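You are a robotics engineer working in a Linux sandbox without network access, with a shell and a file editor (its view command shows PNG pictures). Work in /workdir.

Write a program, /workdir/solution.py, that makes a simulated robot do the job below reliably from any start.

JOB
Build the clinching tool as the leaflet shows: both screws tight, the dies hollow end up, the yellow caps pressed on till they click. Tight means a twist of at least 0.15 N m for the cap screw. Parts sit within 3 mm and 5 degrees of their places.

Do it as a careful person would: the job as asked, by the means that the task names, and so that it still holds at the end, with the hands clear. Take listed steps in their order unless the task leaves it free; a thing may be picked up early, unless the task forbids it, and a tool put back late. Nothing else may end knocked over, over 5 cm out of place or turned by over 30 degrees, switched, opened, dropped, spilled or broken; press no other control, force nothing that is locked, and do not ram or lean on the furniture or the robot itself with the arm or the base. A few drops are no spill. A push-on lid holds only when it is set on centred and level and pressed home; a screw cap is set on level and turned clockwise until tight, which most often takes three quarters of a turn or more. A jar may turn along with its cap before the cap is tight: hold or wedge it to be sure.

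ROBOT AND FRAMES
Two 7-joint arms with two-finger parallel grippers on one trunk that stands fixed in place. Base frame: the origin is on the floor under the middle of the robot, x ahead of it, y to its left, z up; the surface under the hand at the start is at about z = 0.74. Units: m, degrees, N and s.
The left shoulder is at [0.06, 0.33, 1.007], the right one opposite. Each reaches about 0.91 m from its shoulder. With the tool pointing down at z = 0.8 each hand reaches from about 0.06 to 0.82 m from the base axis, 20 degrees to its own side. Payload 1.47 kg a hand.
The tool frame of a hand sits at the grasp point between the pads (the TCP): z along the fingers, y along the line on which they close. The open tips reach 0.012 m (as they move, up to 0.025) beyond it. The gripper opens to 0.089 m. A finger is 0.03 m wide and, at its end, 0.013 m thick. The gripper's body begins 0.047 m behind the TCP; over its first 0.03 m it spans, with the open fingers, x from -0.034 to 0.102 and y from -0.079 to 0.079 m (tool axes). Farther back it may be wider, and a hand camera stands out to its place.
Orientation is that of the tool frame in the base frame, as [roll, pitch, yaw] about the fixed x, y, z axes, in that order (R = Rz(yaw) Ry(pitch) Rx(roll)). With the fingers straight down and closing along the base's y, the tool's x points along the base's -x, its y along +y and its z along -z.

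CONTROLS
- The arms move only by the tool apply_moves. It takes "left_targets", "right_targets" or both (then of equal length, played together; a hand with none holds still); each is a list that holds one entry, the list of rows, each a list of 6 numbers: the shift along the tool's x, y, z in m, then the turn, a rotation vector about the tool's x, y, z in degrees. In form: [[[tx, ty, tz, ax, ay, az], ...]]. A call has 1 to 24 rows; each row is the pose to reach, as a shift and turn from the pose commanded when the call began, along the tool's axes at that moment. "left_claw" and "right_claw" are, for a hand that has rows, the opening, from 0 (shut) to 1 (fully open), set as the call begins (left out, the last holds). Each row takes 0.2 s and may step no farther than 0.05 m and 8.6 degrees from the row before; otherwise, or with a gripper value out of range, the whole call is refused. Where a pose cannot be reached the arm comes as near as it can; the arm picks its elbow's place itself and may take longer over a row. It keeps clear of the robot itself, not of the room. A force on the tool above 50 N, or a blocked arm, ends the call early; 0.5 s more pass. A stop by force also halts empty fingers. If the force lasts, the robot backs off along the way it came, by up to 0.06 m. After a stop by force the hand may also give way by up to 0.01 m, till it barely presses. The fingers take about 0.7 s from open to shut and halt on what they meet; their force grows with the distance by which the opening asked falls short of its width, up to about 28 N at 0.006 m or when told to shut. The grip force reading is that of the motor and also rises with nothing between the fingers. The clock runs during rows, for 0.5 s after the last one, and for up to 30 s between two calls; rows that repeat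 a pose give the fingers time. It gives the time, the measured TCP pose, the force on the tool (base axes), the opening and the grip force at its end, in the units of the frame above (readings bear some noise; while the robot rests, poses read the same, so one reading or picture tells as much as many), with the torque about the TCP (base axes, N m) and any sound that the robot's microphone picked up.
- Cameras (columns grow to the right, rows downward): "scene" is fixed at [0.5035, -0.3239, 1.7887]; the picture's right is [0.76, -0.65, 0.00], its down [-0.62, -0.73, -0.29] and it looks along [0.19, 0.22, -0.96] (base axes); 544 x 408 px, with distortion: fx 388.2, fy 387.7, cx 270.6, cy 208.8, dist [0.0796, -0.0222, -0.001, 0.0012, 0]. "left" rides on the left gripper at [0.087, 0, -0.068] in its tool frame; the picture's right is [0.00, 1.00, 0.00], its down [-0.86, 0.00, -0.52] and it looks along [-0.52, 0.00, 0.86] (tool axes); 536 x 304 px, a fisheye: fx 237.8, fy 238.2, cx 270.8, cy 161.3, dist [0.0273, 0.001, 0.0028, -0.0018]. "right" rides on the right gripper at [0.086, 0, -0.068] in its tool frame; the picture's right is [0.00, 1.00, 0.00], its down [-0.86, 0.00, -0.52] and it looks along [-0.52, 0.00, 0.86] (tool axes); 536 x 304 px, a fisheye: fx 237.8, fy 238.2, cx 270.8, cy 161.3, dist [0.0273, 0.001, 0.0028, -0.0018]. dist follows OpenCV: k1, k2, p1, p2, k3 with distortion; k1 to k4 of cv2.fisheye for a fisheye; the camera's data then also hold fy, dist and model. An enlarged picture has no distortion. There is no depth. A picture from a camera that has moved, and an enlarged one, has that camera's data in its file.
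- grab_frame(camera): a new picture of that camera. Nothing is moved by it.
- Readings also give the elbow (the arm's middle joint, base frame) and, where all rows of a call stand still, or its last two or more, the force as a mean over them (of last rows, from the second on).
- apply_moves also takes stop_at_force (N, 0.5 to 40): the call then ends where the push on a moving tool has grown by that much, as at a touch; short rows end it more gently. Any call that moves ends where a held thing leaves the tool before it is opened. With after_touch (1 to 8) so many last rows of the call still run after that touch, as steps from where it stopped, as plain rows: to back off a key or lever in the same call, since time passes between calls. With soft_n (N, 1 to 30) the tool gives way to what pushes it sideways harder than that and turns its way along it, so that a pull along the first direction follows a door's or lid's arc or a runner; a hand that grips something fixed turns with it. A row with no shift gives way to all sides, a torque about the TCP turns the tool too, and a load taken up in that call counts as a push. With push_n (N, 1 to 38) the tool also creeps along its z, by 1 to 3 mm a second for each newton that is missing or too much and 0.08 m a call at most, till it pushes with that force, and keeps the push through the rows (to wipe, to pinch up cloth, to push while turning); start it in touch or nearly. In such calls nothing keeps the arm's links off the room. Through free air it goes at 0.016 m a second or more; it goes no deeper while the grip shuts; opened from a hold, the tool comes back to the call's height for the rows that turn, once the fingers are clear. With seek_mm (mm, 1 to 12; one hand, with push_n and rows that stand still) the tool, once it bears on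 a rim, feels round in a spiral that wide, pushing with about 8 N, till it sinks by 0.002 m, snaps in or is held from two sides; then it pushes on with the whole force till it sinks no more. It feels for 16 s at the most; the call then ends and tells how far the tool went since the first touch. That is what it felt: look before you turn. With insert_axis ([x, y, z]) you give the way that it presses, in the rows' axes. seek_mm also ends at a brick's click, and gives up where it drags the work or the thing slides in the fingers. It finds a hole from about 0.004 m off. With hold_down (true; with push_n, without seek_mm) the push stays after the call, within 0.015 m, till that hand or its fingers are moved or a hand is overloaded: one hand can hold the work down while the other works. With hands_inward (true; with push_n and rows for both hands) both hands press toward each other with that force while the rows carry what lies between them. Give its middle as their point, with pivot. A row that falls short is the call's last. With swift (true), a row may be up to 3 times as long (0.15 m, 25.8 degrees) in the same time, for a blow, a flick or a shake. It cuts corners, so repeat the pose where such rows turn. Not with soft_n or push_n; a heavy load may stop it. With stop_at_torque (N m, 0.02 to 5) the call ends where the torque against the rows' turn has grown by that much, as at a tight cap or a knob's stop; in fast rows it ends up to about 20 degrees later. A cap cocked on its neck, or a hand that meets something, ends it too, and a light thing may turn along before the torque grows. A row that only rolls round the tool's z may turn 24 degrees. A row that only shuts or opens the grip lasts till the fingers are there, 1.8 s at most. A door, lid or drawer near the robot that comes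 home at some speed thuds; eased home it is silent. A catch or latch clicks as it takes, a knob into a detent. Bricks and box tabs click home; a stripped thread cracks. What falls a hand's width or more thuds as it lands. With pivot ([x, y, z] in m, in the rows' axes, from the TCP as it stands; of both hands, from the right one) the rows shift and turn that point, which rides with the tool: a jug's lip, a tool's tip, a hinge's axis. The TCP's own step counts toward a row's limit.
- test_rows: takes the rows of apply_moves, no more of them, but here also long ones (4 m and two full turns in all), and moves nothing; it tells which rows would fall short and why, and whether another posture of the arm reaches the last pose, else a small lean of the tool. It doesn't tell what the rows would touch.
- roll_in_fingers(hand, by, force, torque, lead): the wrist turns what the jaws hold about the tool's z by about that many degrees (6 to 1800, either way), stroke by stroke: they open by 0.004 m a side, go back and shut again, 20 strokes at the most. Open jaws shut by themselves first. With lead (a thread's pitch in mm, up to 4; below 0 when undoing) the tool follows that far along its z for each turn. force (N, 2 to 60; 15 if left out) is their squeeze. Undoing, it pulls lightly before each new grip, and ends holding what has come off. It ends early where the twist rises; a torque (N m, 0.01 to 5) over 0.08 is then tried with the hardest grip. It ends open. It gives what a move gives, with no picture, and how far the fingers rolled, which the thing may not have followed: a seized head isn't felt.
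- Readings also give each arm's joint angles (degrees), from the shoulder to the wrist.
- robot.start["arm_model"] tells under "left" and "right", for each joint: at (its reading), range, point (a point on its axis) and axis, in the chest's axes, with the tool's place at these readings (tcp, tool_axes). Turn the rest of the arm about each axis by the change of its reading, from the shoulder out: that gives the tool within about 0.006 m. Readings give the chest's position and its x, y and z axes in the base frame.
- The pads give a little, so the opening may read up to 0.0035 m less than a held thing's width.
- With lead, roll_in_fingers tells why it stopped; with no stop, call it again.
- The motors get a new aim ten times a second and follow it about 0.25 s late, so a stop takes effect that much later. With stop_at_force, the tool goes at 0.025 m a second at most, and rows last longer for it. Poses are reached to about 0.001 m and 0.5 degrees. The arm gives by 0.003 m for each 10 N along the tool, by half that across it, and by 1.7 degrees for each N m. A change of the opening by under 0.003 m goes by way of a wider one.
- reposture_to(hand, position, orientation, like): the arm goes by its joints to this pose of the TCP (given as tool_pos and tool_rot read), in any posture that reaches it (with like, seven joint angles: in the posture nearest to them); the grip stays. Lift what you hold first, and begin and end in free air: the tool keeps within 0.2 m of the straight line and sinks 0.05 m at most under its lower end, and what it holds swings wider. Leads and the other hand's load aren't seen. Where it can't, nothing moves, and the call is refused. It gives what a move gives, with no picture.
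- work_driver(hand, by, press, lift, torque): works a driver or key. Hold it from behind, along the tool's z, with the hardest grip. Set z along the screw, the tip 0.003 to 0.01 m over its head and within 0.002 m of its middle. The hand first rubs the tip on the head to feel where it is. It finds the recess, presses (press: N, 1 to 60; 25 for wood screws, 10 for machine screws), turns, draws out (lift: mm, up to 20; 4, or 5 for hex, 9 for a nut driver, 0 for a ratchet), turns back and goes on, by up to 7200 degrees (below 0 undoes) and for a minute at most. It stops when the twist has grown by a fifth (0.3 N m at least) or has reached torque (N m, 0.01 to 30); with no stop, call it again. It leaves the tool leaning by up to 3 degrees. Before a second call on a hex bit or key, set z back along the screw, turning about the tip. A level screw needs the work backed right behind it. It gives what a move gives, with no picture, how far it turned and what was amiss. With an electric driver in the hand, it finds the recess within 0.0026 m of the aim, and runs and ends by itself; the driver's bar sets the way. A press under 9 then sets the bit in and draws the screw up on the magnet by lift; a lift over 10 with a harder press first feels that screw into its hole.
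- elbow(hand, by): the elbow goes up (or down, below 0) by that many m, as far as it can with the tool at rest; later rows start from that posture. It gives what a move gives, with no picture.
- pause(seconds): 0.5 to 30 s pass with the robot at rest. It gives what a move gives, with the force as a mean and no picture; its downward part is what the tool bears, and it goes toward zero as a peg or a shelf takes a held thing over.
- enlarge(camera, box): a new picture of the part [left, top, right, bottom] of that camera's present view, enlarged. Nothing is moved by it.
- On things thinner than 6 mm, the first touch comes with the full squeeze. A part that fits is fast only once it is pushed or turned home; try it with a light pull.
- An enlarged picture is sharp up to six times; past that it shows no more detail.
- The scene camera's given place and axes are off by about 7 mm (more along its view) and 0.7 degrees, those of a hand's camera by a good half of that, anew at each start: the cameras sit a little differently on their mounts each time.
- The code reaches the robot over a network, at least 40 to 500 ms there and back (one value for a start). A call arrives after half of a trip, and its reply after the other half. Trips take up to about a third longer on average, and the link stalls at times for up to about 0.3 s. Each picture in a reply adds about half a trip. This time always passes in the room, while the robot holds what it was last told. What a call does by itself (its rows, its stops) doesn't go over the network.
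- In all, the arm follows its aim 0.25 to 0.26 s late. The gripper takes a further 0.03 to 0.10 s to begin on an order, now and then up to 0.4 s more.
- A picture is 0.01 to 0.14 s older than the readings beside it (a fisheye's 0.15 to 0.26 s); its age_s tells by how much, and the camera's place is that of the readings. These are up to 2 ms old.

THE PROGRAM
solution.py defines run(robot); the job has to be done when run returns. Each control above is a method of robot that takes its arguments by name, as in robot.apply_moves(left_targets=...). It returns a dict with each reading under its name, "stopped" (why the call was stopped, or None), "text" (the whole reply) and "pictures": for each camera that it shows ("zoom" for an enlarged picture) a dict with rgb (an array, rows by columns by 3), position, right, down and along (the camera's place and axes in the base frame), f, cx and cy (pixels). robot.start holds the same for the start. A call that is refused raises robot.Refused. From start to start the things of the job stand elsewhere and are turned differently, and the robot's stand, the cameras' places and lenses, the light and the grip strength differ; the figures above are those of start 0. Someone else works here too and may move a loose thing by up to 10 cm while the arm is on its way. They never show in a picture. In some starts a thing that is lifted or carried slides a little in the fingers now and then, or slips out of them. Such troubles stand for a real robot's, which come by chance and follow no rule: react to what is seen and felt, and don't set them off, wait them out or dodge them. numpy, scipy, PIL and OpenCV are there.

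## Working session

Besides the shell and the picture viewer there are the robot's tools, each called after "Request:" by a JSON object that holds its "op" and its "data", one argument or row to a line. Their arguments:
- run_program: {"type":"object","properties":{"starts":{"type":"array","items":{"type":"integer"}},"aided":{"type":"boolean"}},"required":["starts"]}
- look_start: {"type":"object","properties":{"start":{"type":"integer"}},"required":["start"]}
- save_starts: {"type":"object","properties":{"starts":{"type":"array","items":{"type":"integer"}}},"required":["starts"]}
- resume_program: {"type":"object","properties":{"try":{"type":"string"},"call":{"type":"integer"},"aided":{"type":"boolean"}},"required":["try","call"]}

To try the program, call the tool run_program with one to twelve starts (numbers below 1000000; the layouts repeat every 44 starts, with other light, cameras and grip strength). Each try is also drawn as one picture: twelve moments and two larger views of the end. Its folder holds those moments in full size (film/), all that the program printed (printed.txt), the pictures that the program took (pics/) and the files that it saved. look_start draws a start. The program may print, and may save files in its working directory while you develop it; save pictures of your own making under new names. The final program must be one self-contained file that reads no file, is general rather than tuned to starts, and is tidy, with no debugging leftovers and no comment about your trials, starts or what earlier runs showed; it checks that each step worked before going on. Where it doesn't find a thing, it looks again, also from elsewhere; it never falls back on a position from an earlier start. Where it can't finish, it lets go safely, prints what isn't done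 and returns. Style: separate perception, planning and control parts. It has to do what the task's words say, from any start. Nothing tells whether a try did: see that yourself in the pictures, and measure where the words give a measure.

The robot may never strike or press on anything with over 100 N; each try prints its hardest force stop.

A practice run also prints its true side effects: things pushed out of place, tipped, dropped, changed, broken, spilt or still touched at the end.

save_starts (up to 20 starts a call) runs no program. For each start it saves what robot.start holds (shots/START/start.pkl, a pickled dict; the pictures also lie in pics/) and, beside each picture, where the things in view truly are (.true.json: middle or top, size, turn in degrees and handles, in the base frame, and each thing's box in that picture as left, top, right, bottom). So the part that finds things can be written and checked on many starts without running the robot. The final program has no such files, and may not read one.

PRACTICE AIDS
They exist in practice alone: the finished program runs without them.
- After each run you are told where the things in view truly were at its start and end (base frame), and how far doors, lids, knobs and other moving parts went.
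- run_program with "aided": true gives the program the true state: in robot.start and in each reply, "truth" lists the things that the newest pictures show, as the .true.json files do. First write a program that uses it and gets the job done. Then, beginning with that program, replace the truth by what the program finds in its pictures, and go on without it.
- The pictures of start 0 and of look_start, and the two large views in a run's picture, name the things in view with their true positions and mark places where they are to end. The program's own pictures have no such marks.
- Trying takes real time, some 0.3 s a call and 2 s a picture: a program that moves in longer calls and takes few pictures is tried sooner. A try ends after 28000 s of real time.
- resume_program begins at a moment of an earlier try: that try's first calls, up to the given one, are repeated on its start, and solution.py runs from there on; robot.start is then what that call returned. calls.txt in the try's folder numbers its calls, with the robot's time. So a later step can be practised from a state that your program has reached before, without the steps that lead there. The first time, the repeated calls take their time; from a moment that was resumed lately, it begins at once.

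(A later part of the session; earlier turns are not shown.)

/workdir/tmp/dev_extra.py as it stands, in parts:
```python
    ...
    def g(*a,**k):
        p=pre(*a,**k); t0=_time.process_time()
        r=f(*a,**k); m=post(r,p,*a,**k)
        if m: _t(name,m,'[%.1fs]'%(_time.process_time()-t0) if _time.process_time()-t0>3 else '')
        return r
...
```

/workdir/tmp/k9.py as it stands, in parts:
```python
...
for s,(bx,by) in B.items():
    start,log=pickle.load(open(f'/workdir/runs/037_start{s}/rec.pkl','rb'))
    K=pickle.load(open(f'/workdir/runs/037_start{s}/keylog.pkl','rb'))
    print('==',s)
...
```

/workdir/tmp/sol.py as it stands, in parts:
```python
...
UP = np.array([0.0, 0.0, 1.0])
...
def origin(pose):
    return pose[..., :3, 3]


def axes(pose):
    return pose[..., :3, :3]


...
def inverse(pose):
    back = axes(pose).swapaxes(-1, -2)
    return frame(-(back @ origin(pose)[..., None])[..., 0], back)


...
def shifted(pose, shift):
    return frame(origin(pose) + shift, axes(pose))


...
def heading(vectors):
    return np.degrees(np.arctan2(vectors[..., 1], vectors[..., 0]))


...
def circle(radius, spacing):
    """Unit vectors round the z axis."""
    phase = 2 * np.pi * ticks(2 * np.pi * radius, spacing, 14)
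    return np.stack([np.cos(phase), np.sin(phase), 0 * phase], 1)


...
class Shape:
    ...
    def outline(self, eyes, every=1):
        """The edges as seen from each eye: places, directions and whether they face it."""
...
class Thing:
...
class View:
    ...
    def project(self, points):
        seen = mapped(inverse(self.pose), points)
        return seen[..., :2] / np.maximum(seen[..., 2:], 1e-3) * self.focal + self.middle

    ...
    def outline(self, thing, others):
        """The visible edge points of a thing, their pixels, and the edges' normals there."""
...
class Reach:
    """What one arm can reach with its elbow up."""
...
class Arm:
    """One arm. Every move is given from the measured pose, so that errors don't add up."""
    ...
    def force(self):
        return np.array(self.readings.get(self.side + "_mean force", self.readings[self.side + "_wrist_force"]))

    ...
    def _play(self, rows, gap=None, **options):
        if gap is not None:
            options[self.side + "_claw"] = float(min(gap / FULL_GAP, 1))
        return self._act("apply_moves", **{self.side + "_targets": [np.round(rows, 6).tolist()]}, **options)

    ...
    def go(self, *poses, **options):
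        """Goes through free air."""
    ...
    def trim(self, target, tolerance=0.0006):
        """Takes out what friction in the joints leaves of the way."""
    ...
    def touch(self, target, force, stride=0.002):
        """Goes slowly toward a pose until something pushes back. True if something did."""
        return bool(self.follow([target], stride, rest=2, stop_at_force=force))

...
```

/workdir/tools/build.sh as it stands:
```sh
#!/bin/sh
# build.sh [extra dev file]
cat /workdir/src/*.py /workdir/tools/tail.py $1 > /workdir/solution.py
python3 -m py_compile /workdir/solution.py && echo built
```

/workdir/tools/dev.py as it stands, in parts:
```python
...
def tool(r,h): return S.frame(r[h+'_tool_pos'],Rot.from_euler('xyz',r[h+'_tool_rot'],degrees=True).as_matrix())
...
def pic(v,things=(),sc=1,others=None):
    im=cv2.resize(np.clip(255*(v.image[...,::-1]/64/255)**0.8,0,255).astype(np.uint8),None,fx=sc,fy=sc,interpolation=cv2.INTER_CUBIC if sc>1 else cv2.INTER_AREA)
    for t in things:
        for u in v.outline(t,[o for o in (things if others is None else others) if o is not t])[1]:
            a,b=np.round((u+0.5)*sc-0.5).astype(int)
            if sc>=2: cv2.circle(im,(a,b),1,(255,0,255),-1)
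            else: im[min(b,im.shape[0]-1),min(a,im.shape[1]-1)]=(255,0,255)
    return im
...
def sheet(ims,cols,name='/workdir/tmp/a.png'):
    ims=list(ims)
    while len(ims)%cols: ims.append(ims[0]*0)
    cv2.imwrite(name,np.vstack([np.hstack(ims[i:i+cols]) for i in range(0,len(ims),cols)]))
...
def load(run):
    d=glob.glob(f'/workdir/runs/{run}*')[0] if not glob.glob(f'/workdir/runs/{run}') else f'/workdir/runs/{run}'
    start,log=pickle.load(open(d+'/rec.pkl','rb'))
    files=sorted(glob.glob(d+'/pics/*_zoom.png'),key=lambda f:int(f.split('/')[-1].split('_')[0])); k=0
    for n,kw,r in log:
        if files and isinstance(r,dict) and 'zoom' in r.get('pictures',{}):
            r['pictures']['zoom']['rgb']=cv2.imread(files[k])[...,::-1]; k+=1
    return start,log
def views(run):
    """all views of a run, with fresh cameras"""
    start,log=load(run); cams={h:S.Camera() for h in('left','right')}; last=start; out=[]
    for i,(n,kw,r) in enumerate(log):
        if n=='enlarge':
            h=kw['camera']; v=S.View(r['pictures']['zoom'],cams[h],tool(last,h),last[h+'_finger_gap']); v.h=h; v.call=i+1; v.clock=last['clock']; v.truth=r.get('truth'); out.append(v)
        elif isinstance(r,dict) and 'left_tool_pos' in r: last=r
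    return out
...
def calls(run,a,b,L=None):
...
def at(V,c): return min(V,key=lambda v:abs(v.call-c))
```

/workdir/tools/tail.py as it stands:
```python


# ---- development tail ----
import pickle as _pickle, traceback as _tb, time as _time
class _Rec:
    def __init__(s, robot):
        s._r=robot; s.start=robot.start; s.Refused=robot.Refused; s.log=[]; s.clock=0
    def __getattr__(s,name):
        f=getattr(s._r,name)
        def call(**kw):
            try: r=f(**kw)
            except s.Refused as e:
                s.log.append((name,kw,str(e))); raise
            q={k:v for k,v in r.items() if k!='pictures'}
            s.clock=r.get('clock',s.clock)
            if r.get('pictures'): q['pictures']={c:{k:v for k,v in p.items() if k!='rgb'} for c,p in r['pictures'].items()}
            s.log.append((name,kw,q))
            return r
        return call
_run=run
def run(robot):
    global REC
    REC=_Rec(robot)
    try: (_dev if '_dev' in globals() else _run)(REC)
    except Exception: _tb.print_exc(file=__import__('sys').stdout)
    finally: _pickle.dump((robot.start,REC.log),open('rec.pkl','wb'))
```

```bash
cd /workdir; cat > tmp/k10.py <<'EOF'
exec(open('/workdir/tools/dev.py').read())
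L=pickle.load(open('/workdir/runs/037_start44/rec.pkl','rb'))
calls('',250,262,L); print(); calls('',367,380,L); print(); calls('',405,414,L); print(); calls('',554,567,L); print(); calls('',596,606,L)
for i in (372,373,374,375): print(L[1][i-1][2].get('text','')[:700],'\n')
EOF
python3 tmp/k10.py | cut -c1-400; tail -22 runs/037_start44/trace.txt | cut -c1-170
```

```text
250 389 r app 11 0.6707 -0.0343 0.8374 F-0.8 -0.4 0.0 Tz0.01 g88.7/0 claw=1.0  
251 enlarge {}
252 test_rows {}
253 test_rows {}
254 test_rows {}
255 397 r app 11 0.7334 -0.0005 0.8176 F-0.5 -0.3 0.0 Tz0.00 g0.1/19 claw=0.0  
256 400 r app 17 0.7326 0.0006 0.7804 F0.1 0.0 0.4 Tz-0.01 g0.1/20 force=3 the force on the tool changed by as much 
257 404 r app 16 0.7222 0.0405 0.7685 F-2.1 -1.1 4.5 Tz-0.01 g0.1/20 push_n=5.15  
258 406 r app 6 0.7217 0.0403 0.8143 F0.0 -0.3 1.2 Tz0.00 g0.1/19   
259 test_rows {}
260 test_rows {}
261 407 r app 2 0.7211 0.0402 0.8812 F0.5 0.5 0.6 Tz0.03 g0.1/20   
262 411 r app 17 0.7060 -0.0543 0.8159 F-0.1 0.7 -0.2 Tz-0.01 g88.7/0 claw=1.0  

367 enlarge {}
368 test_rows {}
369 test_rows {}
370 test_rows {}
371 610 l app 12 0.7774 0.0166 0.8226 F0.1 0.2 0.6 Tz0.03 g0.0/20 claw=0.0  
372 614 l app 18 0.7767 0.0177 0.7812 F0.1 0.2 0.8 Tz0.00 g0.0/20 force=3 the force on the tool changed by as much 
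373 619 l app 21 0.7409 0.0477 0.7683 F4.0 -3.2 7.9 Tz-0.01 g0.0/19 push_n=5.15  
374 620 l app 5 0.7346 0.0527 0.7684 F3.4 -3.8 8.7 Tz-0.02 g0.0/20 push_n=5.15  
375 622 l app 6 0.7323 0.0555 0.8080 F-1.2 0.1 -1.2 Tz0.00 g0.0/20   
376 test_rows {}
377 623 l app 2 0.7317 0.0557 0.8827 F0.5 0.7 0.0 Tz0.01 g0.0/19   
378 628 l app 21 0.4498 0.5251 1.0555 F-0.2 -0.2 -0.9 Tz0.02 g88.6/0 claw=1.0  
379 630 l app 8 0.3790 0.5503 1.0985 F-0.4 0.2 -0.4 Tz0.00 g88.6/0 claw=1.0  
380 632 l rep 0 0.3810 0.5496 1.0999 F0.4 -0.1 0.5 Tz0.01 g88.6/0   

405 enlarge {}
406 test_rows {}
407 test_rows {}
408 test_rows {}
409 687 l app 13 0.7807 0.0178 0.8221 F-0.8 -1.0 0.0 Tz0.01 g0.0/19 claw=0.0  
410 691 l app 18 0.7790 0.0183 0.7811 F0.1 1.2 -0.6 Tz0.02 g0.0/20 force=3 the force on the tool changed by as much 
411 696 l app 21 0.7438 0.0478 0.7685 F4.3 -3.5 8.4 Tz0.02 g0.0/19 push_n=5.15  
412 697 l app 5 0.7369 0.0535 0.7684 F4.2 -4.6 8.4 Tz0.03 g0.0/19 push_n=5.15  
413 699 l app 6 0.7338 0.0565 0.8081 F-0.7 0.1 -0.5 Tz0.00 g0.0/19   
414 test_rows {}

554 enlarge {}
555 test_rows {}
556 966 l app 21 0.4547 0.5222 1.0618 F1.1 0.2 -0.1 Tz0.02 g88.2/0 claw=1.0  
557 969 l app 8 0.3813 0.5480 1.1014 F-0.4 -0.4 -0.1 Tz-0.01 g88.2/0 claw=1.0  
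558 970 l rep 0 0.3801 0.5499 1.1004 F-0.3 0.9 0.2 Tz0.00 g88.2/0   
559 test_rows {}
560 test_rows {}
561 976 r app 21 0.7465 -0.2033 0.8901 F-0.7 -0.4 0.1 Tz0.03 g0.0/20 claw=0.0  
562 978 r app 11 0.7821 0.0153 0.8220 F0.0 0.1 0.8 Tz0.00 g0.0/20 claw=0.0  
563 982 r app 18 0.7834 0.0171 0.7804 F-0.8 0.0 0.8 Tz0.00 g0.0/19 force=3 the force on the tool changed by as much 
564 987 r app 21 0.7360 0.0429 0.7684 F4.6 -1.2 6.5 Tz-0.03 g0.0/19 push_n=5.15  
565 988 r app 5 0.7283 0.0452 0.7681 F3.0 -1.4 6.8 Tz-0.03 g0.0/19 push_n=5.15  
566 990 r app 6 0.7243 0.0477 0.8098 F-0.3 0.4 0.7 Tz0.02 g0.0/19   
567 test_rows {}

596 enlarge {}
597 test_rows {}
598 1042 r elb 0 0.7273 0.0266 0.8280 F0.2 -0.1 -0.7 Tz-0.01 g89.0/0 by=0.2  
599 test_rows {}
600 test_rows {}
601 1045 r app 14 0.7836 0.0283 0.8218 F-0.3 0.1 0.2 Tz-0.03 g0.2/18 claw=0.0  
602 1049 r app 18 0.7842 0.0287 0.7815 F0.3 -0.7 -0.2 Tz0.00 g0.2/18 force=3 the force on the tool changed by as much 
603 1054 r app 21 0.7442 0.0281 0.7682 F4.8 -0.1 8.4 Tz-0.06 g0.2/18 push_n=5.15  
604 1056 r app 5 0.7378 0.0276 0.7681 F6.3 1.3 9.4 Tz-0.02 g0.2/18 push_n=5.15  
605 1057 r app 6 0.7312 0.0287 0.8058 F0.0 0.2 0.2 Tz0.02 g0.2/17   
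606 test_rows {}
clock: 614.1
left_tool_pos: [0.7767, 0.0177, 0.7812]
left_tool_rot: [179.9, -24.9, -30.0]
left_wrist_force: [0.1, 0.2, 0.8]
left_ft_torque: [0.01, -0.02, 0.0]
left_finger_gap: 0.0
left_grasp_force: 19.6
left_joint angles: [24.5, 61.4, -2.4, 62.6, 9.1, 31.5, -12.9]
left_elbow: [0.3166, 0.2116, 1.0992]
right_tool_pos: [0.3798, -0.55, 1.0998]
right_tool_rot: [180.0, -4.9, -34.1]
right_wrist_force: [-0.8, -1.0, 0.5]
right_ft_torque: [-0.02, 0.0, 0.0]
right_finger_gap: 0.0882
right_grasp_force: 0.0
right_joint angles: [-34.9, -21.3, 0.3, 117.5, 0.1, 78.9, -0.6]
right_elbow: [0.0131, -0.2981, 1.2984]
left joints allow a turn about the tool's z of: [190.0, -210.0]
chest position: [-0.0, -0.0, 1.007 

clock: 618.9
left_tool_pos: [0.7409, 0.0477, 0.7683]
left_tool_rot: [179.9, -26.0, -30.1]
left_wrist_force: [4.0, -3.2, 7.9]
left_ft_torque: [-0.06, -0.06, -0.01]
left_finger_gap: 0.0
left_grasp_force: 19.4
left_joint angles: [22.5, 52.5, -0.2, 82.2, 10.4, 19.9, -16.6]
left_elbow: [0.3031, 0.2268, 1.1428]
right_tool_pos: [0.3797, -0.5501, 1.0998]
right_tool_rot: [180.0, -4.9, -34.1]
right_wrist_force: [0.6, -0.6, 0.1]
right_ft_torque: [-0.01, 0.02, 0.01]
right_finger_gap: 0.0882
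right_grasp_force: 0.0
right_joint angles: [-34.9, -21.3, 0.3, 117.5, 0.1, 78.9, -0.6]
right_elbow: [0.0131, -0.2981, 1.2984]
left joints allow a turn about the tool's z of: [200.0, -220.0]
chest position: [-0.0001,  

clock: 620.4
left_tool_pos: [0.7346, 0.0527, 0.7684]
left_tool_rot: [179.9, -26.0, -30.1]
left_wrist_force: [3.4, -3.8, 8.7]
left_mean force: [3.58, -3.12, 9.33]
left_ft_torque: [-0.08, -0.04, -0.02]
left_finger_gap: 0.0
left_grasp_force: 19.7
left_joint angles: [22.0, 51.0, 0.3, 85.0, 10.6, 18.6, -17.2]
left_elbow: [0.3012, 0.2317, 1.1487]
right_tool_pos: [0.3797, -0.5501, 1.0998]
right_tool_rot: [180.0, -4.9, -34.1]
right_wrist_force: [-0.2, 0.2, 0.2]
right_mean force: [-0.14, 0.16, 0.06]
right_ft_torque: [0.0, 0.0, -0.01]
right_finger_gap: 0.0882
right_grasp_force: 0.1
right_joint angles: [-34.9, -21.3, 0.3, 117.5, 0.1, 78.9, -0.6]
right_elbow: [0.0131, -0.2981, 1.2984]
left joints allow  

clock: 622.3
left_tool_pos: [0.7323, 0.0555, 0.808]
left_tool_rot: [179.9, -25.0, -30.0]
left_wrist_force: [-1.2, 0.1, -1.2]
left_ft_torque: [-0.01, -0.01, 0.0]
left_finger_gap: 0.0
left_grasp_force: 19.6
left_joint angles: [22.5, 46.2, -0.8, 85.7, 9.8, 23.7, -16.1]
left_elbow: [0.291, 0.2347, 1.1745]
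right_tool_pos: [0.3799, -0.55, 1.0998]
right_tool_rot: [180.0, -4.9, -34.1]
right_wrist_force: [0.5, -0.4, -0.2]
right_ft_torque: [0.0, -0.06, -0.01]
right_finger_gap: 0.0882
right_grasp_force: 0.0
right_joint angles: [-34.9, -21.3, 0.3, 117.5, 0.1, 78.9, -0.6]
right_elbow: [0.0131, -0.2981, 1.2984]
left joints allow a turn about the tool's z of: [190.0, -220.0]
chest position: [-0.0, -0.0, 1. 

 673  1159 plan_move cap screw INF 
 673  1159 find_obstacle cap screw itself 
 673  1159 plan_drag cap screw R c2.7 stage[0.75 0.02] T91 w0 b1000 lean40/40 spin29/28 d(-68.2 -15.6 0.0)mm (0.0 0.0 0.0)deg 
 682  1186 TROUBLE the right arm fell short 
 687  1195 recover done 
 700  1211 find_on_seat cap screw none 
 700  1211 discover cap screw [0.797  0.0303 0.7463] T91 q0.53 [8.4s]
 712  1229 find_on_seat cap screw none 
 712  1229 discover cap screw [0.7967 0.0304 0.7471] T90 q0.44 [8.1s]
 712  1229 plan_move cap screw INF 
 712  1229 find_obstacle cap screw itself 
 712  1229 plan_drag cap screw R c3.0 stage[0.74 0.01] T90 w0 b1000 lean40/40 spin29/28 d(-68.2 -15.6 0.0)mm (0.0 0.0 0.0)deg 
 720  1254 TROUBLE the right arm fell short 
 725  1264 recover done 
 738  1281 find_on_seat cap screw none 
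 738  1281 discover cap screw [0.7986 0.0293 0.7457] T83 q0.42 [7.2s]
 750  1298 find_on_seat cap screw none 
 750  1298 discover cap screw [0.7879 0.0329 0.756 ] T180 q0.49 [7.1s]
 750  1298 plan_move cap screw R c27.9 stage[ 0.64 -0.41] T110 w8 b13 lean40/30 spin-39/49 
 756  1312 track cap screw True q0.37 d(-0.6 -1.9 -0.0)mm (-0.0 0.0 0.0)deg 
 763  1322 TROUBLE the cap screw could not be gripped 
 763  1322 recover done 
```

View /workdir/runs/037_start44/film.png

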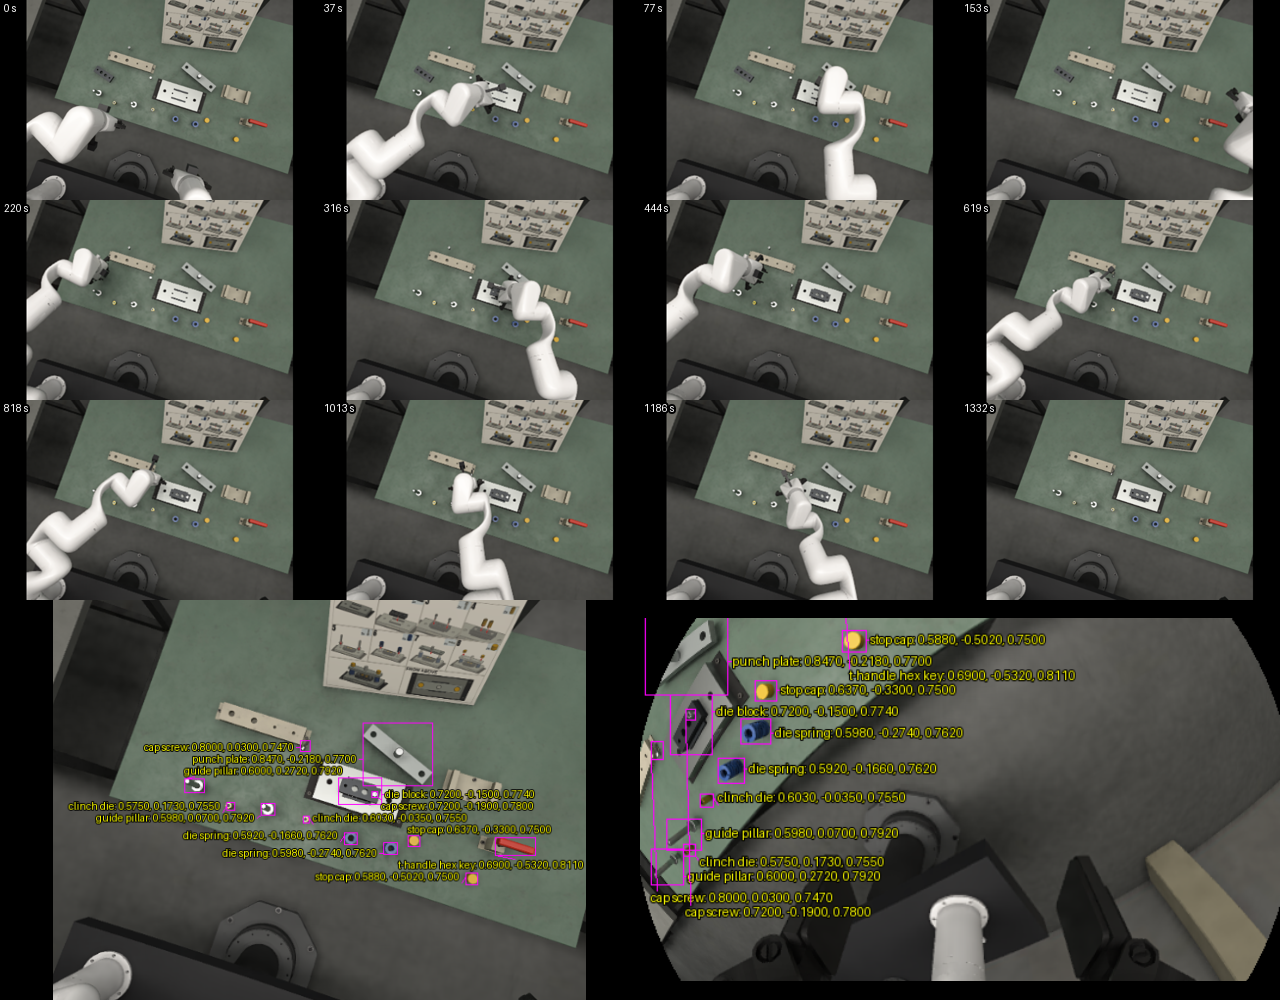

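```bash
cd /workdir; cat > tmp/k11.py <<'EOF'
exec(open('/workdir/tools/dev.py').read())
ims=[]
for s,cs in (('35',(341,465,476,487,500,522,563)),('46',(441,)),('132',(396,)),('58',(311,))):
    V=views(f'037_start{s}'); K={k[0]:k for k in pickle.load(open(f'/workdir/runs/037_start{s}/keylog.pkl','rb'))}
    for c in cs:
        v=at(V,c); k=K[c]; v.camera.mount=k[5]
        im=pic(v,[],1); 
        for P,col in ((k[2],(255,0,255)),(k[3],(0,255,0))):
            for u in v.outline(S.Thing(S.KEY,P),[])[1]: cv2.circle(im,tuple(np.round(u).astype(int)),1,col,-1)
        tip=v.project(S.origin(k[2])); x,y=np.round(tip).astype(int)
        M=np.array([[1.0,0,150-x],[0,1.0,130-y]]); o=cv2.warpAffine(im,M,(300,420)); cv2.putText(o,f'{s}:{c}',(4,16),0,0.55,(0,255,255),1); ims.append(o)
sheet(ims,5)
EOF
python3 tmp/k11.py
```

```text
(no output)
```

View /workdir/tmp/a.png

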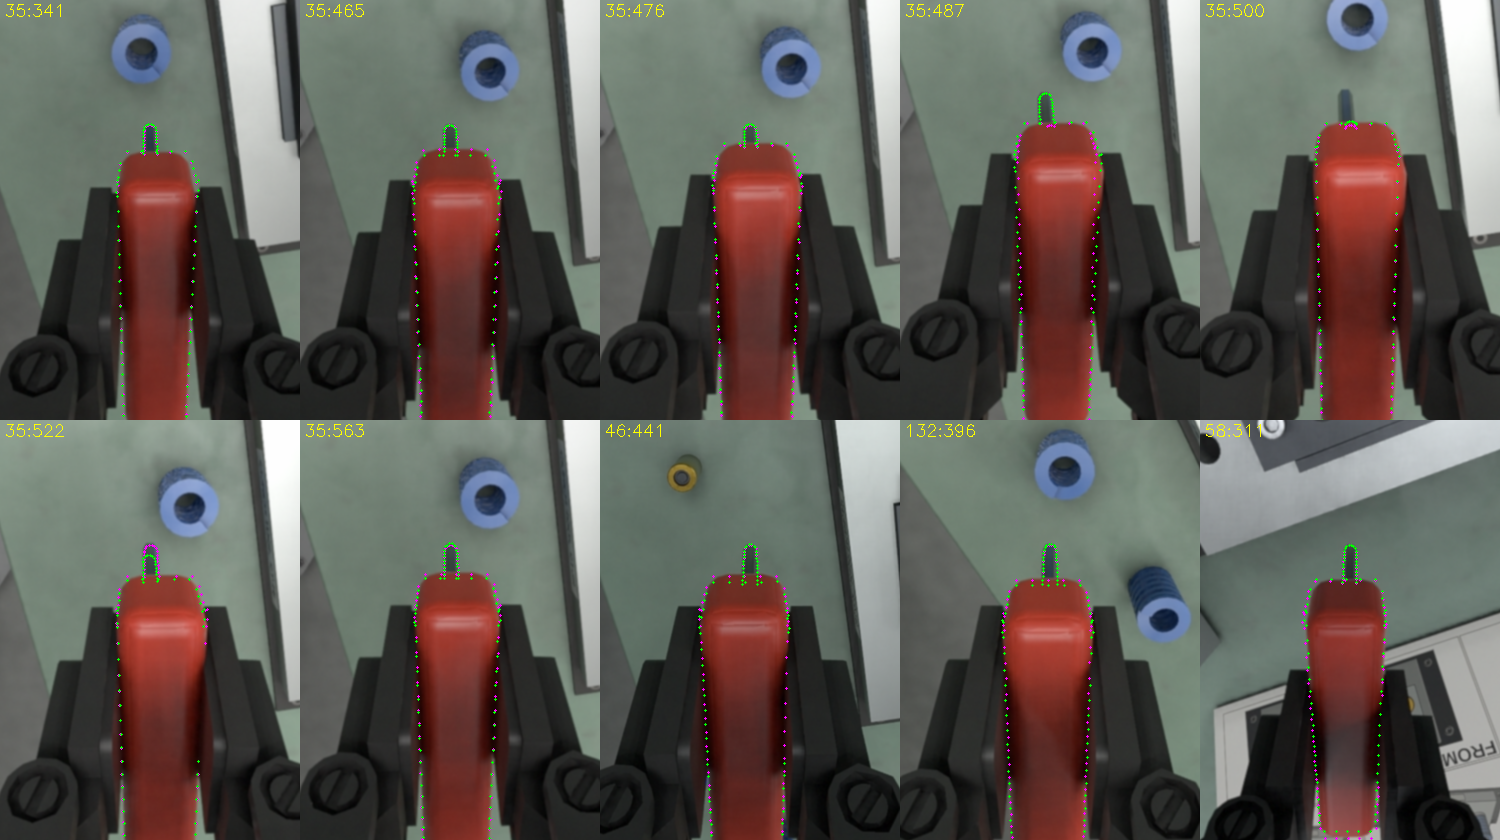

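```bash
cd /workdir; cat > tmp/k10.py <<'EOF'
exec(open('/workdir/tools/dev.py').read())
L=pickle.load(open('/workdir/runs/037_start46/rec.pkl','rb'))
calls('',438,467,L)
print(L[1][443][2].keys())
EOF
python3 tmp/k10.py | cut -c1-600; sed -n 436,446p runs/037_start46/calls.txt | cut -c1-150; cat src/g_eyes.py
```

```text
438 727 r app 14 0.5888 -0.3492 0.9386 F0.3 0.0 -0.7 Tz-0.02 g18.1/28 force=14  
439 732 r app 21 0.5650 0.0073 0.9424 F0.8 -1.0 -1.6 Tz-0.02 g18.1/28   
440 735 r app 10 0.5131 0.1055 0.9428 F0.1 0.6 -0.4 Tz-0.01 g18.1/28   
441 enlarge {}
442 739 r app 14 0.6227 0.1048 0.9429 F0.9 0.2 -0.2 Tz-0.02 g18.1/28   
443 740 r app 3 0.6223 0.1046 0.9332 F-1.3 -0.3 0.0 Tz-0.03 g18.1/28   
444 743 r app 21 0.6226 0.1049 0.9271 F0.3 0.1 0.2 Tz0.00 g18.1/27 force=3 the force on the tool changed by as much 
445 748 r app 22 0.6353 0.0922 0.9272 F-0.9 -0.1 5.6 Tz-0.01 g18.1/28 push_n=6 torque=0.12  
446 749 r app 3 0.6358 0.0922 0.9271 F0.5 0.2 5.5 Tz0.00 g18.1/28   
447 751 r app 8 0.6357 0.0915 0.9370 F0.1 0.4 -0.9 Tz0.01 g18.1/28 force=14  
448 756 r app 19 0.5112 0.1038 0.9442 F-0.2 0.2 -0.8 Tz0.01 g18.1/28   
449 enlarge {}
450 760 r app 14 0.6224 0.1066 0.9442 F0.4 1.1 -0.3 Tz0.03 g18.1/28   
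451 761 r app 4 0.6216 0.1055 0.9319 F-0.5 0.0 -0.4 Tz-0.05 g18.1/28   
452 762 r app 2 0.6216 0.1055 0.9329 F0.7 -0.2 -0.3 Tz0.00 g18.1/28   
453 765 r app 20 0.6204 0.1047 0.9272 F0.0 0.1 0.8 Tz-0.02 g18.1/28 force=3 the force on the tool changed by as much 
454 770 r app 22 0.6346 0.0923 0.9270 F-1.0 0.8 6.9 Tz0.02 g18.1/28 push_n=6 torque=0.12  
455 771 r app 3 0.6346 0.0923 0.9270 F0.1 0.0 5.6 Tz-0.01 g18.1/28   
456 773 r app 8 0.6350 0.0904 0.9371 F0.3 0.0 0.1 Tz0.02 g18.1/28 force=14  
457 778 r app 19 0.5115 0.1053 0.9440 F-0.7 -0.2 -0.8 Tz-0.03 g18.1/27   
458 enlarge {}
459 782 r app 14 0.6222 0.1030 0.9449 F-0.9 -1.1 -0.5 Tz0.00 g18.1/28   
460 783 r app 4 0.6224 0.1031 0.9320 F0.7 -0.5 0.0 Tz0.01 g18.1/28   
461 785 r app 20 0.6230 0.1032 0.9261 F0.1 0.0 0.3 Tz0.00 g18.1/28 force=3 the force on the tool changed by as much 
462 789 r app 22 0.6330 0.0971 0.9219 F-0.6 -0.3 0.6 Tz0.02 g18.1/28 push_n=6 torque=0.12 the torque grew by the amount asked; the 
463 790 r app 5 0.6331 0.0968 0.9219 F-0.5 0.5 -0.2 Tz0.07 g18.1/28   
464 792 r app 5 0.6332 0.0969 0.9219 F-1.4 0.0 0.1 Tz0.36 g18.1/28   
465 793 r app 4 0.6328 0.0976 0.9219 F-0.3 0.7 0.1 Tz0.01 g18.1/28   
466 795 r app 8 0.6329 0.0971 0.9371 F-1.0 0.0 0.3 Tz0.02 g18.1/28 force=14  
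467 799 r app 15 0.5172 0.0554 0.9446 F-0.4 -0.6 -0.5 Tz-0.03 g18.1/28   
dict_keys(['stopped', 'text', 'clock', 'left_tool_pos', 'left_tool_rot', 'left_wrist_force', 'left_ft_torque', 'left_finger_gap', 'left_grasp_force', 'left_joint angles', 'left_elbow', 'right_tool_pos', 'right_tool_rot', 'right_wrist_force', 'right_ft_torque', 'right_finger_gap', 'right_grasp_force', 'right_joint angles', 'right_elbow', "right joints allow a turn about the tool's z of", 'chest position', 'chest axes', 'stopped in row 10 (right hand)'])
436 722.5 s apply_moves
437 723.9 s apply_moves
438 727.3 s apply_moves
439 732.3 s apply_moves
440 734.9 s apply_moves
441 735.0 s enlarge
442 739.0 s apply_moves
443 740.1 s apply_moves
444 742.7 s apply_moves
445 747.7 s apply_moves
446 748.9 s apply_moves
def ring(point, radius):
    return point + radius * circle(radius, 1)


class Eyes:
    """Moves the empty hands about to look at the bench."""

    def __init__(self, arms):
        self.arms, self.bench, self.base = arms, None, None
        self.active, self.last_seen = None, {}

    @staticmethod
    def pose_of(arm, x, y, z, yaw, lean):
        return frame((x, arm.outward * y, z)) @ turn("z", arm.outward * yaw) @ turn("x", 180) @ turn("y", lean)

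    def park(self, arm):
        """Takes an empty hand to its side of the bench, in a good posture."""
        home, relief = self.pose_of(arm, 0.38, 0.55, 1.1, 34, 5), Relief(self.bench.things if self.bench else [])
        if rows_needed(arm.tool, home) > 1:
            if arm.can_follow(arm.flight(relief, home)):
                arm.fly(relief, home, gap=FULL_GAP)
            else:
                arm.back_out(1.08)
            arm.reposture(home)

    def use(self, arm):
        """Takes the other arm out of this one's way, and this one out of a corner."""
        for other in self.arms:
            if other is not arm:
                self.park(other)
        self.active = arm
        if arm.tool[2, 3] < 0.95 and not arm.can_follow(shifted(arm.tool, [0.08 * UP])):
            self.park(arm)
        arm.raise_elbow()

    def view(self, points, distance, direction=-UP, arms=None, spin=None):
        """A list with a picture of some points, or an empty one if no camera can get there."""
        relief, point = Relief(self.bench.things), (points.min(0) + points.max(0)) / 2
        for _ in range(5):
            options = [(cost + (arm is not self.active), arm, tool) for arm in arms or self.arms
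                       for cost, tool in viewpoints(arm.reach, relief, arm.tool, point, distance, direction, spin)[:1]]
            if not options:
                break
            _, arm, tool = min(options, key=lambda option: option[0])
            self.use(arm)
            if arm.can_follow(arm.flight(relief, tool)):
                arm.fly(relief, tool, gap=FULL_GAP)
                return [arm.look(points)]
            arm.reach.refused.append(tool)
        return []

    def views_round(self, points, distance, count, first=90, slant=0.42):
        """Pictures of some points from several sides."""
        sides = first + np.arange(count) * 360 / count
        return [view for side in sides for view in self.view(points, distance, mapped(turn("z", side), [slant, 0, -1]))]

    def sweep(self, xs, ys, arms=None):
        """Overlapping pictures from above."""
        views = []
        for column, y in enumerate(ys):
            for x in xs[::-1 if column % 2 else 1]:
                views += self.view(ring(np.array([x, y, TABLE_HEIGHT]), 0.215), 0.44, arms=arms)
        return views

    def find_base(self):
        """The first look, from high up: the bench, the leaflet and the base."""
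        for arm in self.arms:
            arm.go(shifted(arm.tool, max(1.11 - arm.tool[2, 3], 0) * UP), gap=FULL_GAP)
        for arm in self.arms:
            arm.reposture(self.pose_of(arm, 0.42, 0.42, 1.14, 14, 10))
        views = []
        for stance in (0.48, 0.17, 1.16, -20, 40), (0.6, 0.25, 1.2, -15, 52), (0.46, 0.2, 1.2, -10, 15):
            for arm in self.arms:
                arm.go(self.pose_of(arm, *stance), rest=2)
                views.append(arm.look())
            self.bench = Bench(table_outline(views))
            leaflet = self.bench.discover(LEAFLET, views)
            self.base = self.bench.discover(BASE, views)
            if leaflet and self.base and quality(leaflet, views, [self.base]) > 0.5:
                break
        if not leaflet or not self.base:
            raise Trouble("the base and the leaflet were not found")
        return views

    def take_stock(self):
        """Finds everything, and learns on the base how the cameras sit."""
        overview = self.find_base()
        x, y, _ = self.base.centre
        close, survey = [], []
        for arm in self.arms:
            for spin, slant in (-100, 0.4), (-30, 0), (30, 0.4), (100, 0):
                direction = slant * unit((self.base.centre - arm.reach.shoulder) * [1, 1, 0]) - UP
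                close += self.view(self.base.hull, 0.28, direction, [arm], spin)
            survey += self.sweep([x - 0.07, x + 0.17], y + 0.06 + arm.outward * np.array([0.09, 0.27, 0.45]), [arm])
        if any(sum(view.camera is arm.camera for view in close) < 2 for arm in self.arms):
            raise Trouble("the base could not be seen well enough")
        showing = [view for view in close + survey if view.contains(view.project(self.base.centre))]
        calibrate(self.base, showing, [], [(24, 16, 10, 6, 3, 2), (10, 6, 3, 2), (3, 2, 2)])
        self.bench.outline = table_outline(overview + close + survey)
        self.bench.track(self.bench.all(LEAFLET)[0], overview)
        self.bench.complete(close + survey, FIXTURES + PARTS + FIXTURES)    # parts may hide much of a fixture
        calibrate(self.base, showing, self.bench.others(self.base), [(3, 2, 2)] * 2)

    def inspect(self, thing):
        """Looks at a doubtful thing closely from three sides, and finds its pose anew."""
        radius = thing.kind.shape.radius
        views = self.views_round(ring(thing.centre, radius + 0.015), 0.17 + radius, 3)
        thing.doubtful = False
        if not views:
            return
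        self.forget(thing)
        self.bench.complete(views, PARTS[:PARTS.index(thing.kind)])     # it may be another part that is missing
        seen = self.bench.discover(thing.kind, views, thing)
        if seen:
            seen.doubtful = np.linalg.norm(seen.centre - thing.centre) > radius + 0.01      # it was out of the middle
            if seen.kind in (DIE, CAP) and abs(tilt(seen.pose) - 90) < 40:
                ends = self.views_round(ring(seen.centre, radius + 0.015), 0.17, 2, heading(z_axis(seen.pose)), 1.1)
                seen.pose = faced(seen, ends, self.bench.others(seen)).pose

    def forget(self, thing):
        self.bench.things.remove(thing)
        self.last_seen[thing.kind] = np.r_[thing.centre[:2], TABLE_HEIGHT + 0.02]

    def tour(self, shift):
        """Two sets of pictures: of the whole bench, and into the tool."""
        low, high = self.bench.outline.min(0) + shift, self.bench.outline.max(0)
        yield self.sweep(np.arange(low[0], min(high[0], 0.95), 0.2), np.arange(low[1], high[1], 0.2))
        yield self.views_round(self.base.hull, 0.24, 5, 360 * shift, 4 * shift)

    def wide_looks(self, kind):
        """Sets of pictures, first round where a thing of a kind was last seen and then of everything."""
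        if (place := self.last_seen.get(kind)) is not None:
            yield self.views_round(ring(place, 0.14), 0.3, 4)
            yield self.views_round(ring(place, 0.25), 0.42, 4, 45)
        yield from self.tour(0.1)
        for thing in self.bench.things:     # it may have been taken for something else
            thing.doubtful |= thing.loose
        yield from self.tour(0.2)

    def searches(self, kind):
        """The wide sets of pictures, each followed by close ones of what it leaves unexplained."""
        visited = []
        for views in filter(None, self.wide_looks(kind)):
            yield views
            for place in self.bench.unexplained(views, 4, visited):
                visited.append(place)
                yield self.views_round(ring(place, 0.05), 0.2, 3)

    def find(self, kind):
        """All the things of a kind. First looks at whatever is in doubt, and searches for whatever is missing."""
        kinds = PARTS if kind in PARTS else (kind, *PARTS)
        searches = {other: self.searches(other) for other in kinds}
        for _ in range(200):
            doubtful = [thing for thing in self.bench.things if thing.doubtful and thing.loose]
            missing = [other for other in kinds if len(self.bench.all(other)) < other.count]
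            if doubtful:
                self.inspect(doubtful[0])
            elif not missing:
                return self.bench.all(kind)
            elif (views := next(searches[missing[0]], None)) is None:
                raise Missing(f"a {missing[0].name} could not be found")
            elif views:
                self.bench.question(views)
                self.bench.complete(views, kinds)
        raise Missing("the parts could not be made out")
```

```bash
cd /workdir; python3 - <<'EOF'
exec(open('/workdir/tools/dev.py').read())
K={k[0]:k for k in pickle.load(open('/workdir/runs/037_start46/keylog.pkl','rb'))}
k=K[441]; g=S.inverse(k[4])@k[3]
open('/workdir/tmp/dev_drift.py','w').write('''
def _dev(robot):
    arm=Arm.__new__(Arm); arm.robot,arm.side,arm.readings=robot,'right',dict(robot.start); arm.load=None; arm.sounds=''
    arm.reach=Reach(np.array([0.06,-0.33,1.007]))
    grip=np.array(%r)
    tip=lambda: origin(arm.tool@grip)
    start=shifted(arm.tool,[0.014,-0.015,0.0])
    def show(name,aim): print('  ',name,((tip()-aim)*1000).round(1),arm.force.round(1),'%%.0f'%%heading(arm.tool[:3,0]))
    def begin(name):
        arm.go(shifted(arm.tool,0.012*UP),stride=0.004)
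        arm.go(shifted(start,0.004*UP),rest=2)
        arm.go(shifted(start,-0.008*UP),rest=1,stride=0.005); arm.trim(shifted(start,-0.008*UP))
        arm.touch(shifted(start,-0.03*UP),3,0.001); print(name); return tip()
    def turn_by(degrees,step,shift=np.zeros(3),rest=2,**o):
        count,down=int(np.ceil(abs(degrees)/step)),-arm.tool[2,:3]
        shares=np.minimum(np.arange(1,count+rest+1)/count,1)
        rows=np.outer(shares,np.r_[0,0,0,down*degrees]); rows[:,:3]+=shift@axes(arm.tool)
        return arm._play(rows,pivot=origin(grip).tolist(),stop_at_torque=0.12,**o)
    aim=begin('A push6 x20')
    for _ in range(4): turn_by(20,4,push_n=6); show('',aim)
    aim=begin('B axis')
    turn_by(80,4,push_n=6,insert_axis=(-arm.tool[2,:3]).tolist()); show('',aim)
    aim=begin('C push3')
    turn_by(80,4,push_n=3); show('',aim)
    aim=begin('D plain')
    turn_by(80,4,shift=-0.002*UP); show('',aim)
    aim=begin('E corrected')
    for _ in range(4): turn_by(20,4,shift=(aim-tip())*[1,1,0],push_n=6); show('',aim)
    aim=begin('F push6 80')
    turn_by(80,4,push_n=6); show('',aim)
    aim=begin('G still')
    arm._play(np.zeros((8,6)),push_n=6); show('',aim)
    arm._play(np.zeros((8,6)),push_n=6); show('',aim)
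    aim=begin('H free air')
    arm.go(shifted(arm.tool,0.002*UP),rest=2); aim=tip()
    turn_by(80,4); show('',aim)
'''%g.round(6).tolist())
EOF
tools/build.sh tmp/dev_drift.py
```

```text
built
```

Request:
{"op": "resume_program", "data": {
  "try": "037_start46",
  "call": 443
}}

```text
start 46: the program ran to its end; ended at 892 s after 69 calls; force stops 0; side effects: none; picture: runs/038_start46/film.png
truly, at the start (base frame, m): die block middle [0.742, 0.144, 0.749], turned 66.0 degrees; clinch die middle [0.478, 0.127, 0.755], turned -79.0 degrees; guide pillar middle [0.47, 0.332, 0.792], turned -138.0 degrees; die spring middle [0.445, -0.066, 0.762], turned -10.0 degrees; clinch die middle [0.885, 0.371, 0.755], turned -98.0 degrees; guide pillar middle [0.556, 0.236, 0.792], turned 135.0 degrees; die spring middle [0.477, -0.19, 0.762], turned -19.0 degrees; punch plate middle [0.75, -0.257, 0.782], turned 95.0 degrees; cap screw middle [0.769, 0.253, 0.756], turned -7.0 degrees; stop cap middle [0.758, 0.032, 0.75], turned -34.0 degrees; cap screw middle [0.783, 0.323, 0.756], turned -88.0 degrees; stop cap middle [0.736, -0.072, 0.75], turned -151.0 degrees; t-handle hex key middle [0.59, -0.332, 0.811], turned -90.0 degrees
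truly, at the end (base frame, m): die block middle [0.62, 0.052, 0.774], turned -90.0 degrees; clinch die middle [0.478, 0.127, 0.755], turned -79.0 degrees; guide pillar middle [0.47, 0.332, 0.792], turned -138.0 degrees; die spring middle [0.445, -0.066, 0.762], turned -10.0 degrees; clinch die middle [0.885, 0.371, 0.755], turned -98.0 degrees; guide pillar middle [0.556, 0.236, 0.792], turned 135.0 degrees; die spring middle [0.441, -0.235, 0.762], turned -23.0 degrees; punch plate middle [0.75, -0.257, 0.782], turned 95.0 degrees; cap screw middle [0.689, 0.163, 0.745], turned -13.0 degrees; stop cap middle [0.758, 0.032, 0.75], turned -34.0 degrees; cap screw middle [0.631, 0.086, 0.788], turned -125.0 degrees; stop cap middle [0.736, -0.072, 0.75], turned -151.0 degrees; t-handle hex key middle [0.646, -0.221, 0.809], turned 176.0 degrees; leaflet middle [0.968, -0.023, 0.873], turned -109.0 degrees
A push6 x20
    [  2.1  -0.2 -21. ] [-0.  -0.  -0.2] -0
    [  5.8  -0.5 -42.3] [ 0.2 -0.  -0.5] -20
    [  7.6  -2.2 -64.2] [ 0.4 -0.2 -0.2] -40
    [  8.9  -4.2 -85.8] [-0.   0.1 -0.1] -60
B axis
    [ -0.3   0.4 -70.1] [ 0.  -0.1  0.1] -60
C push3
    [  3.3  -1.4 -34.3] [ 0.2 -0.1 -0.1] -60
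D plain
    [ 0.1  0.3 -1.3] [ 0.1 -0.3  0.1] -60
E corrected
    [  3.1   0.3 -21.1] [ 0.3 -0.1 -0.6] -0
    [  2.2  -1.3 -43.3] [ 0.   0.3 -0.1] -21
    [  2.2  -1.5 -64.1] [ 0.2 -0.  -0.1] -41
    [  1.1  -2.2 -85.6] [ 0.  -0.4  0. ] -61
F push6 80
    [  7.6  -2.6 -68.2] [ 0.1 -0.2 -0.3] -61
G still
    [  4.1   1.4 -25.1] [ 0.3 -0.3 -0. ] 20
    [  5.7   1.7 -50.1] [ 0.3  0.2 -0.1] 20
H free air
    [ 0.5 -0.  -0.4] [-0.1 -0.1 -0.2] -60
```

```bash
cd /workdir; python3 - <<'EOF'
exec(open('/workdir/tools/dev.py').read())
L=pickle.load(open('/workdir/runs/037_start90/rec.pkl','rb'))
calls('',297,305,L)
K={k[0]:k for k in pickle.load(open('/workdir/runs/037_start90/keylog.pkl','rb'))}
k=K[299]; g=S.inverse(k[4])@k[3]
import re
s=open('/workdir/tmp/dev_drift.py').read()
s=re.sub(r'grip=np.array\(.*\)\n','grip=np.array(%r)\n'%g.round(6).tolist(),s)
open('/workdir/tmp/dev_drift.py','w').write(s)
EOF
tools/build.sh tmp/dev_drift.py
```

```text
297 540 r app 21 0.5635 0.0099 0.9421 F0.0 0.3 -0.9 Tz0.00 g18.1/28   
298 543 r app 10 0.5138 0.1072 0.9408 F-0.1 0.4 -0.5 Tz-0.01 g18.1/28   
299 enlarge {}
300 548 r app 14 0.6233 0.1017 0.9444 F-0.6 0.1 -1.0 Tz0.03 g18.1/28   
301 549 r app 4 0.6233 0.1033 0.9316 F0.3 -0.9 -1.1 Tz-0.03 g18.1/28   
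302 550 r app 2 0.6228 0.1031 0.9310 F0.1 1.1 0.0 Tz-0.02 g18.1/28   
303 553 r app 20 0.6231 0.1028 0.9254 F-0.4 -0.3 0.6 Tz-0.01 g18.1/28 force=3 the force on the tool changed by as much 
304 556 r app 22 0.6319 0.0992 0.9211 F0.6 0.2 0.5 Tz0.01 g18.1/28 push_n=6 torque=0.12 the torque grew by the amount asked; the 
305 558 r app 5 0.6319 0.0984 0.9211 F-1.3 0.7 -0.5 Tz0.12 g18.1/28   
built
```

Request:
{"op": "resume_program", "data": {
  "try": "037_start90",
  "call": 302
}}

```text
start 90: the program ran to its end; ended at 683 s after 70 calls; force stops 0; side effects: die key is still touched; picture: runs/039_start90/film.png
truly, at the start (base frame, m): die block middle [0.742, 0.144, 0.749], turned 66.0 degrees; clinch die middle [0.478, 0.127, 0.755], turned -79.0 degrees; guide pillar middle [0.47, 0.332, 0.792], turned -138.0 degrees; die spring middle [0.445, -0.066, 0.762], turned -10.0 degrees; clinch die middle [0.885, 0.371, 0.755], turned -98.0 degrees; guide pillar middle [0.556, 0.236, 0.792], turned 135.0 degrees; die spring middle [0.477, -0.19, 0.762], turned -19.0 degrees; punch plate middle [0.75, -0.257, 0.782], turned 95.0 degrees; cap screw middle [0.769, 0.253, 0.756], turned -7.0 degrees; stop cap middle [0.758, 0.032, 0.75], turned -34.0 degrees; cap screw middle [0.783, 0.323, 0.756], turned -88.0 degrees; stop cap middle [0.736, -0.072, 0.75], turned -151.0 degrees; t-handle hex key middle [0.59, -0.332, 0.811], turned -90.0 degrees
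truly, at the end (base frame, m): die block middle [0.62, 0.05, 0.774], turned -90.0 degrees; clinch die middle [0.478, 0.127, 0.755], turned -79.0 degrees; guide pillar middle [0.47, 0.332, 0.792], turned -138.0 degrees; die spring middle [0.445, -0.066, 0.762], turned -10.0 degrees; clinch die middle [0.885, 0.371, 0.755], turned -98.0 degrees; guide pillar middle [0.556, 0.236, 0.792], turned 135.0 degrees; die spring middle [0.477, -0.19, 0.762], turned -19.0 degrees; punch plate middle [0.75, -0.257, 0.782], turned 95.0 degrees; cap screw middle [0.62, 0.01, 0.78], turned -32.0 degrees; stop cap middle [0.758, 0.032, 0.75], turned -34.0 degrees; cap screw middle [0.783, 0.323, 0.756], turned -88.0 degrees; stop cap middle [0.736, -0.072, 0.75], turned -151.0 degrees; t-handle hex key middle [0.633, 0.074, 0.853], turned 0.0 degrees; leaflet middle [0.968, -0.023, 0.873], turned -109.0 degrees
A push6 x20
    [ 0.4  1.  -0.1] [ 0.1 -0.8  5.4] 60
    [ 0.5  1.5 -0.1] [ 0.1 -0.1  5.7] 41
    [ 0.4  1.8 -0.3] [ 0.3 -0.2  5.3] 20
    [-0.   1.6 -0.3] [-0.1 -0.1  5.8] 0
B axis
    [ 1.3  0.3 -0.2] [-0.2  0.2  6.1] 1
C push3
    [-0.3  1.4 -0. ] [ 0.2 -0.3  2.9] 0
D plain
    [-0.6  0.   0.1] [-0.6 -0.   3.4] 0
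E corrected
    [ 1.1  0.8 -0.4] [-0.7 -0.3  5.6] 60
    [ 0.7  0.5 -0.4] [0.4 0.3 5.2] 40
    [ 0.   0.1 -0.4] [ 0.  -0.1  5.8] 20
    [-0.7  0.  -0.3] [ 0.1 -0.3  5. ] 0
F push6 80
    [ 1.5  1.7 -0.2] [-0.2 -0.3  5.6] 1
G still
    [0.2 0.4 0.1] [-0.7 -0.6  4.4] 81
    [0.2 0.4 0.1] [-0.7 -0.5  5.5] 81
H free air
    [ 0.4 -0.6  0.6] [-0.1  0.  -0.7] 0
```

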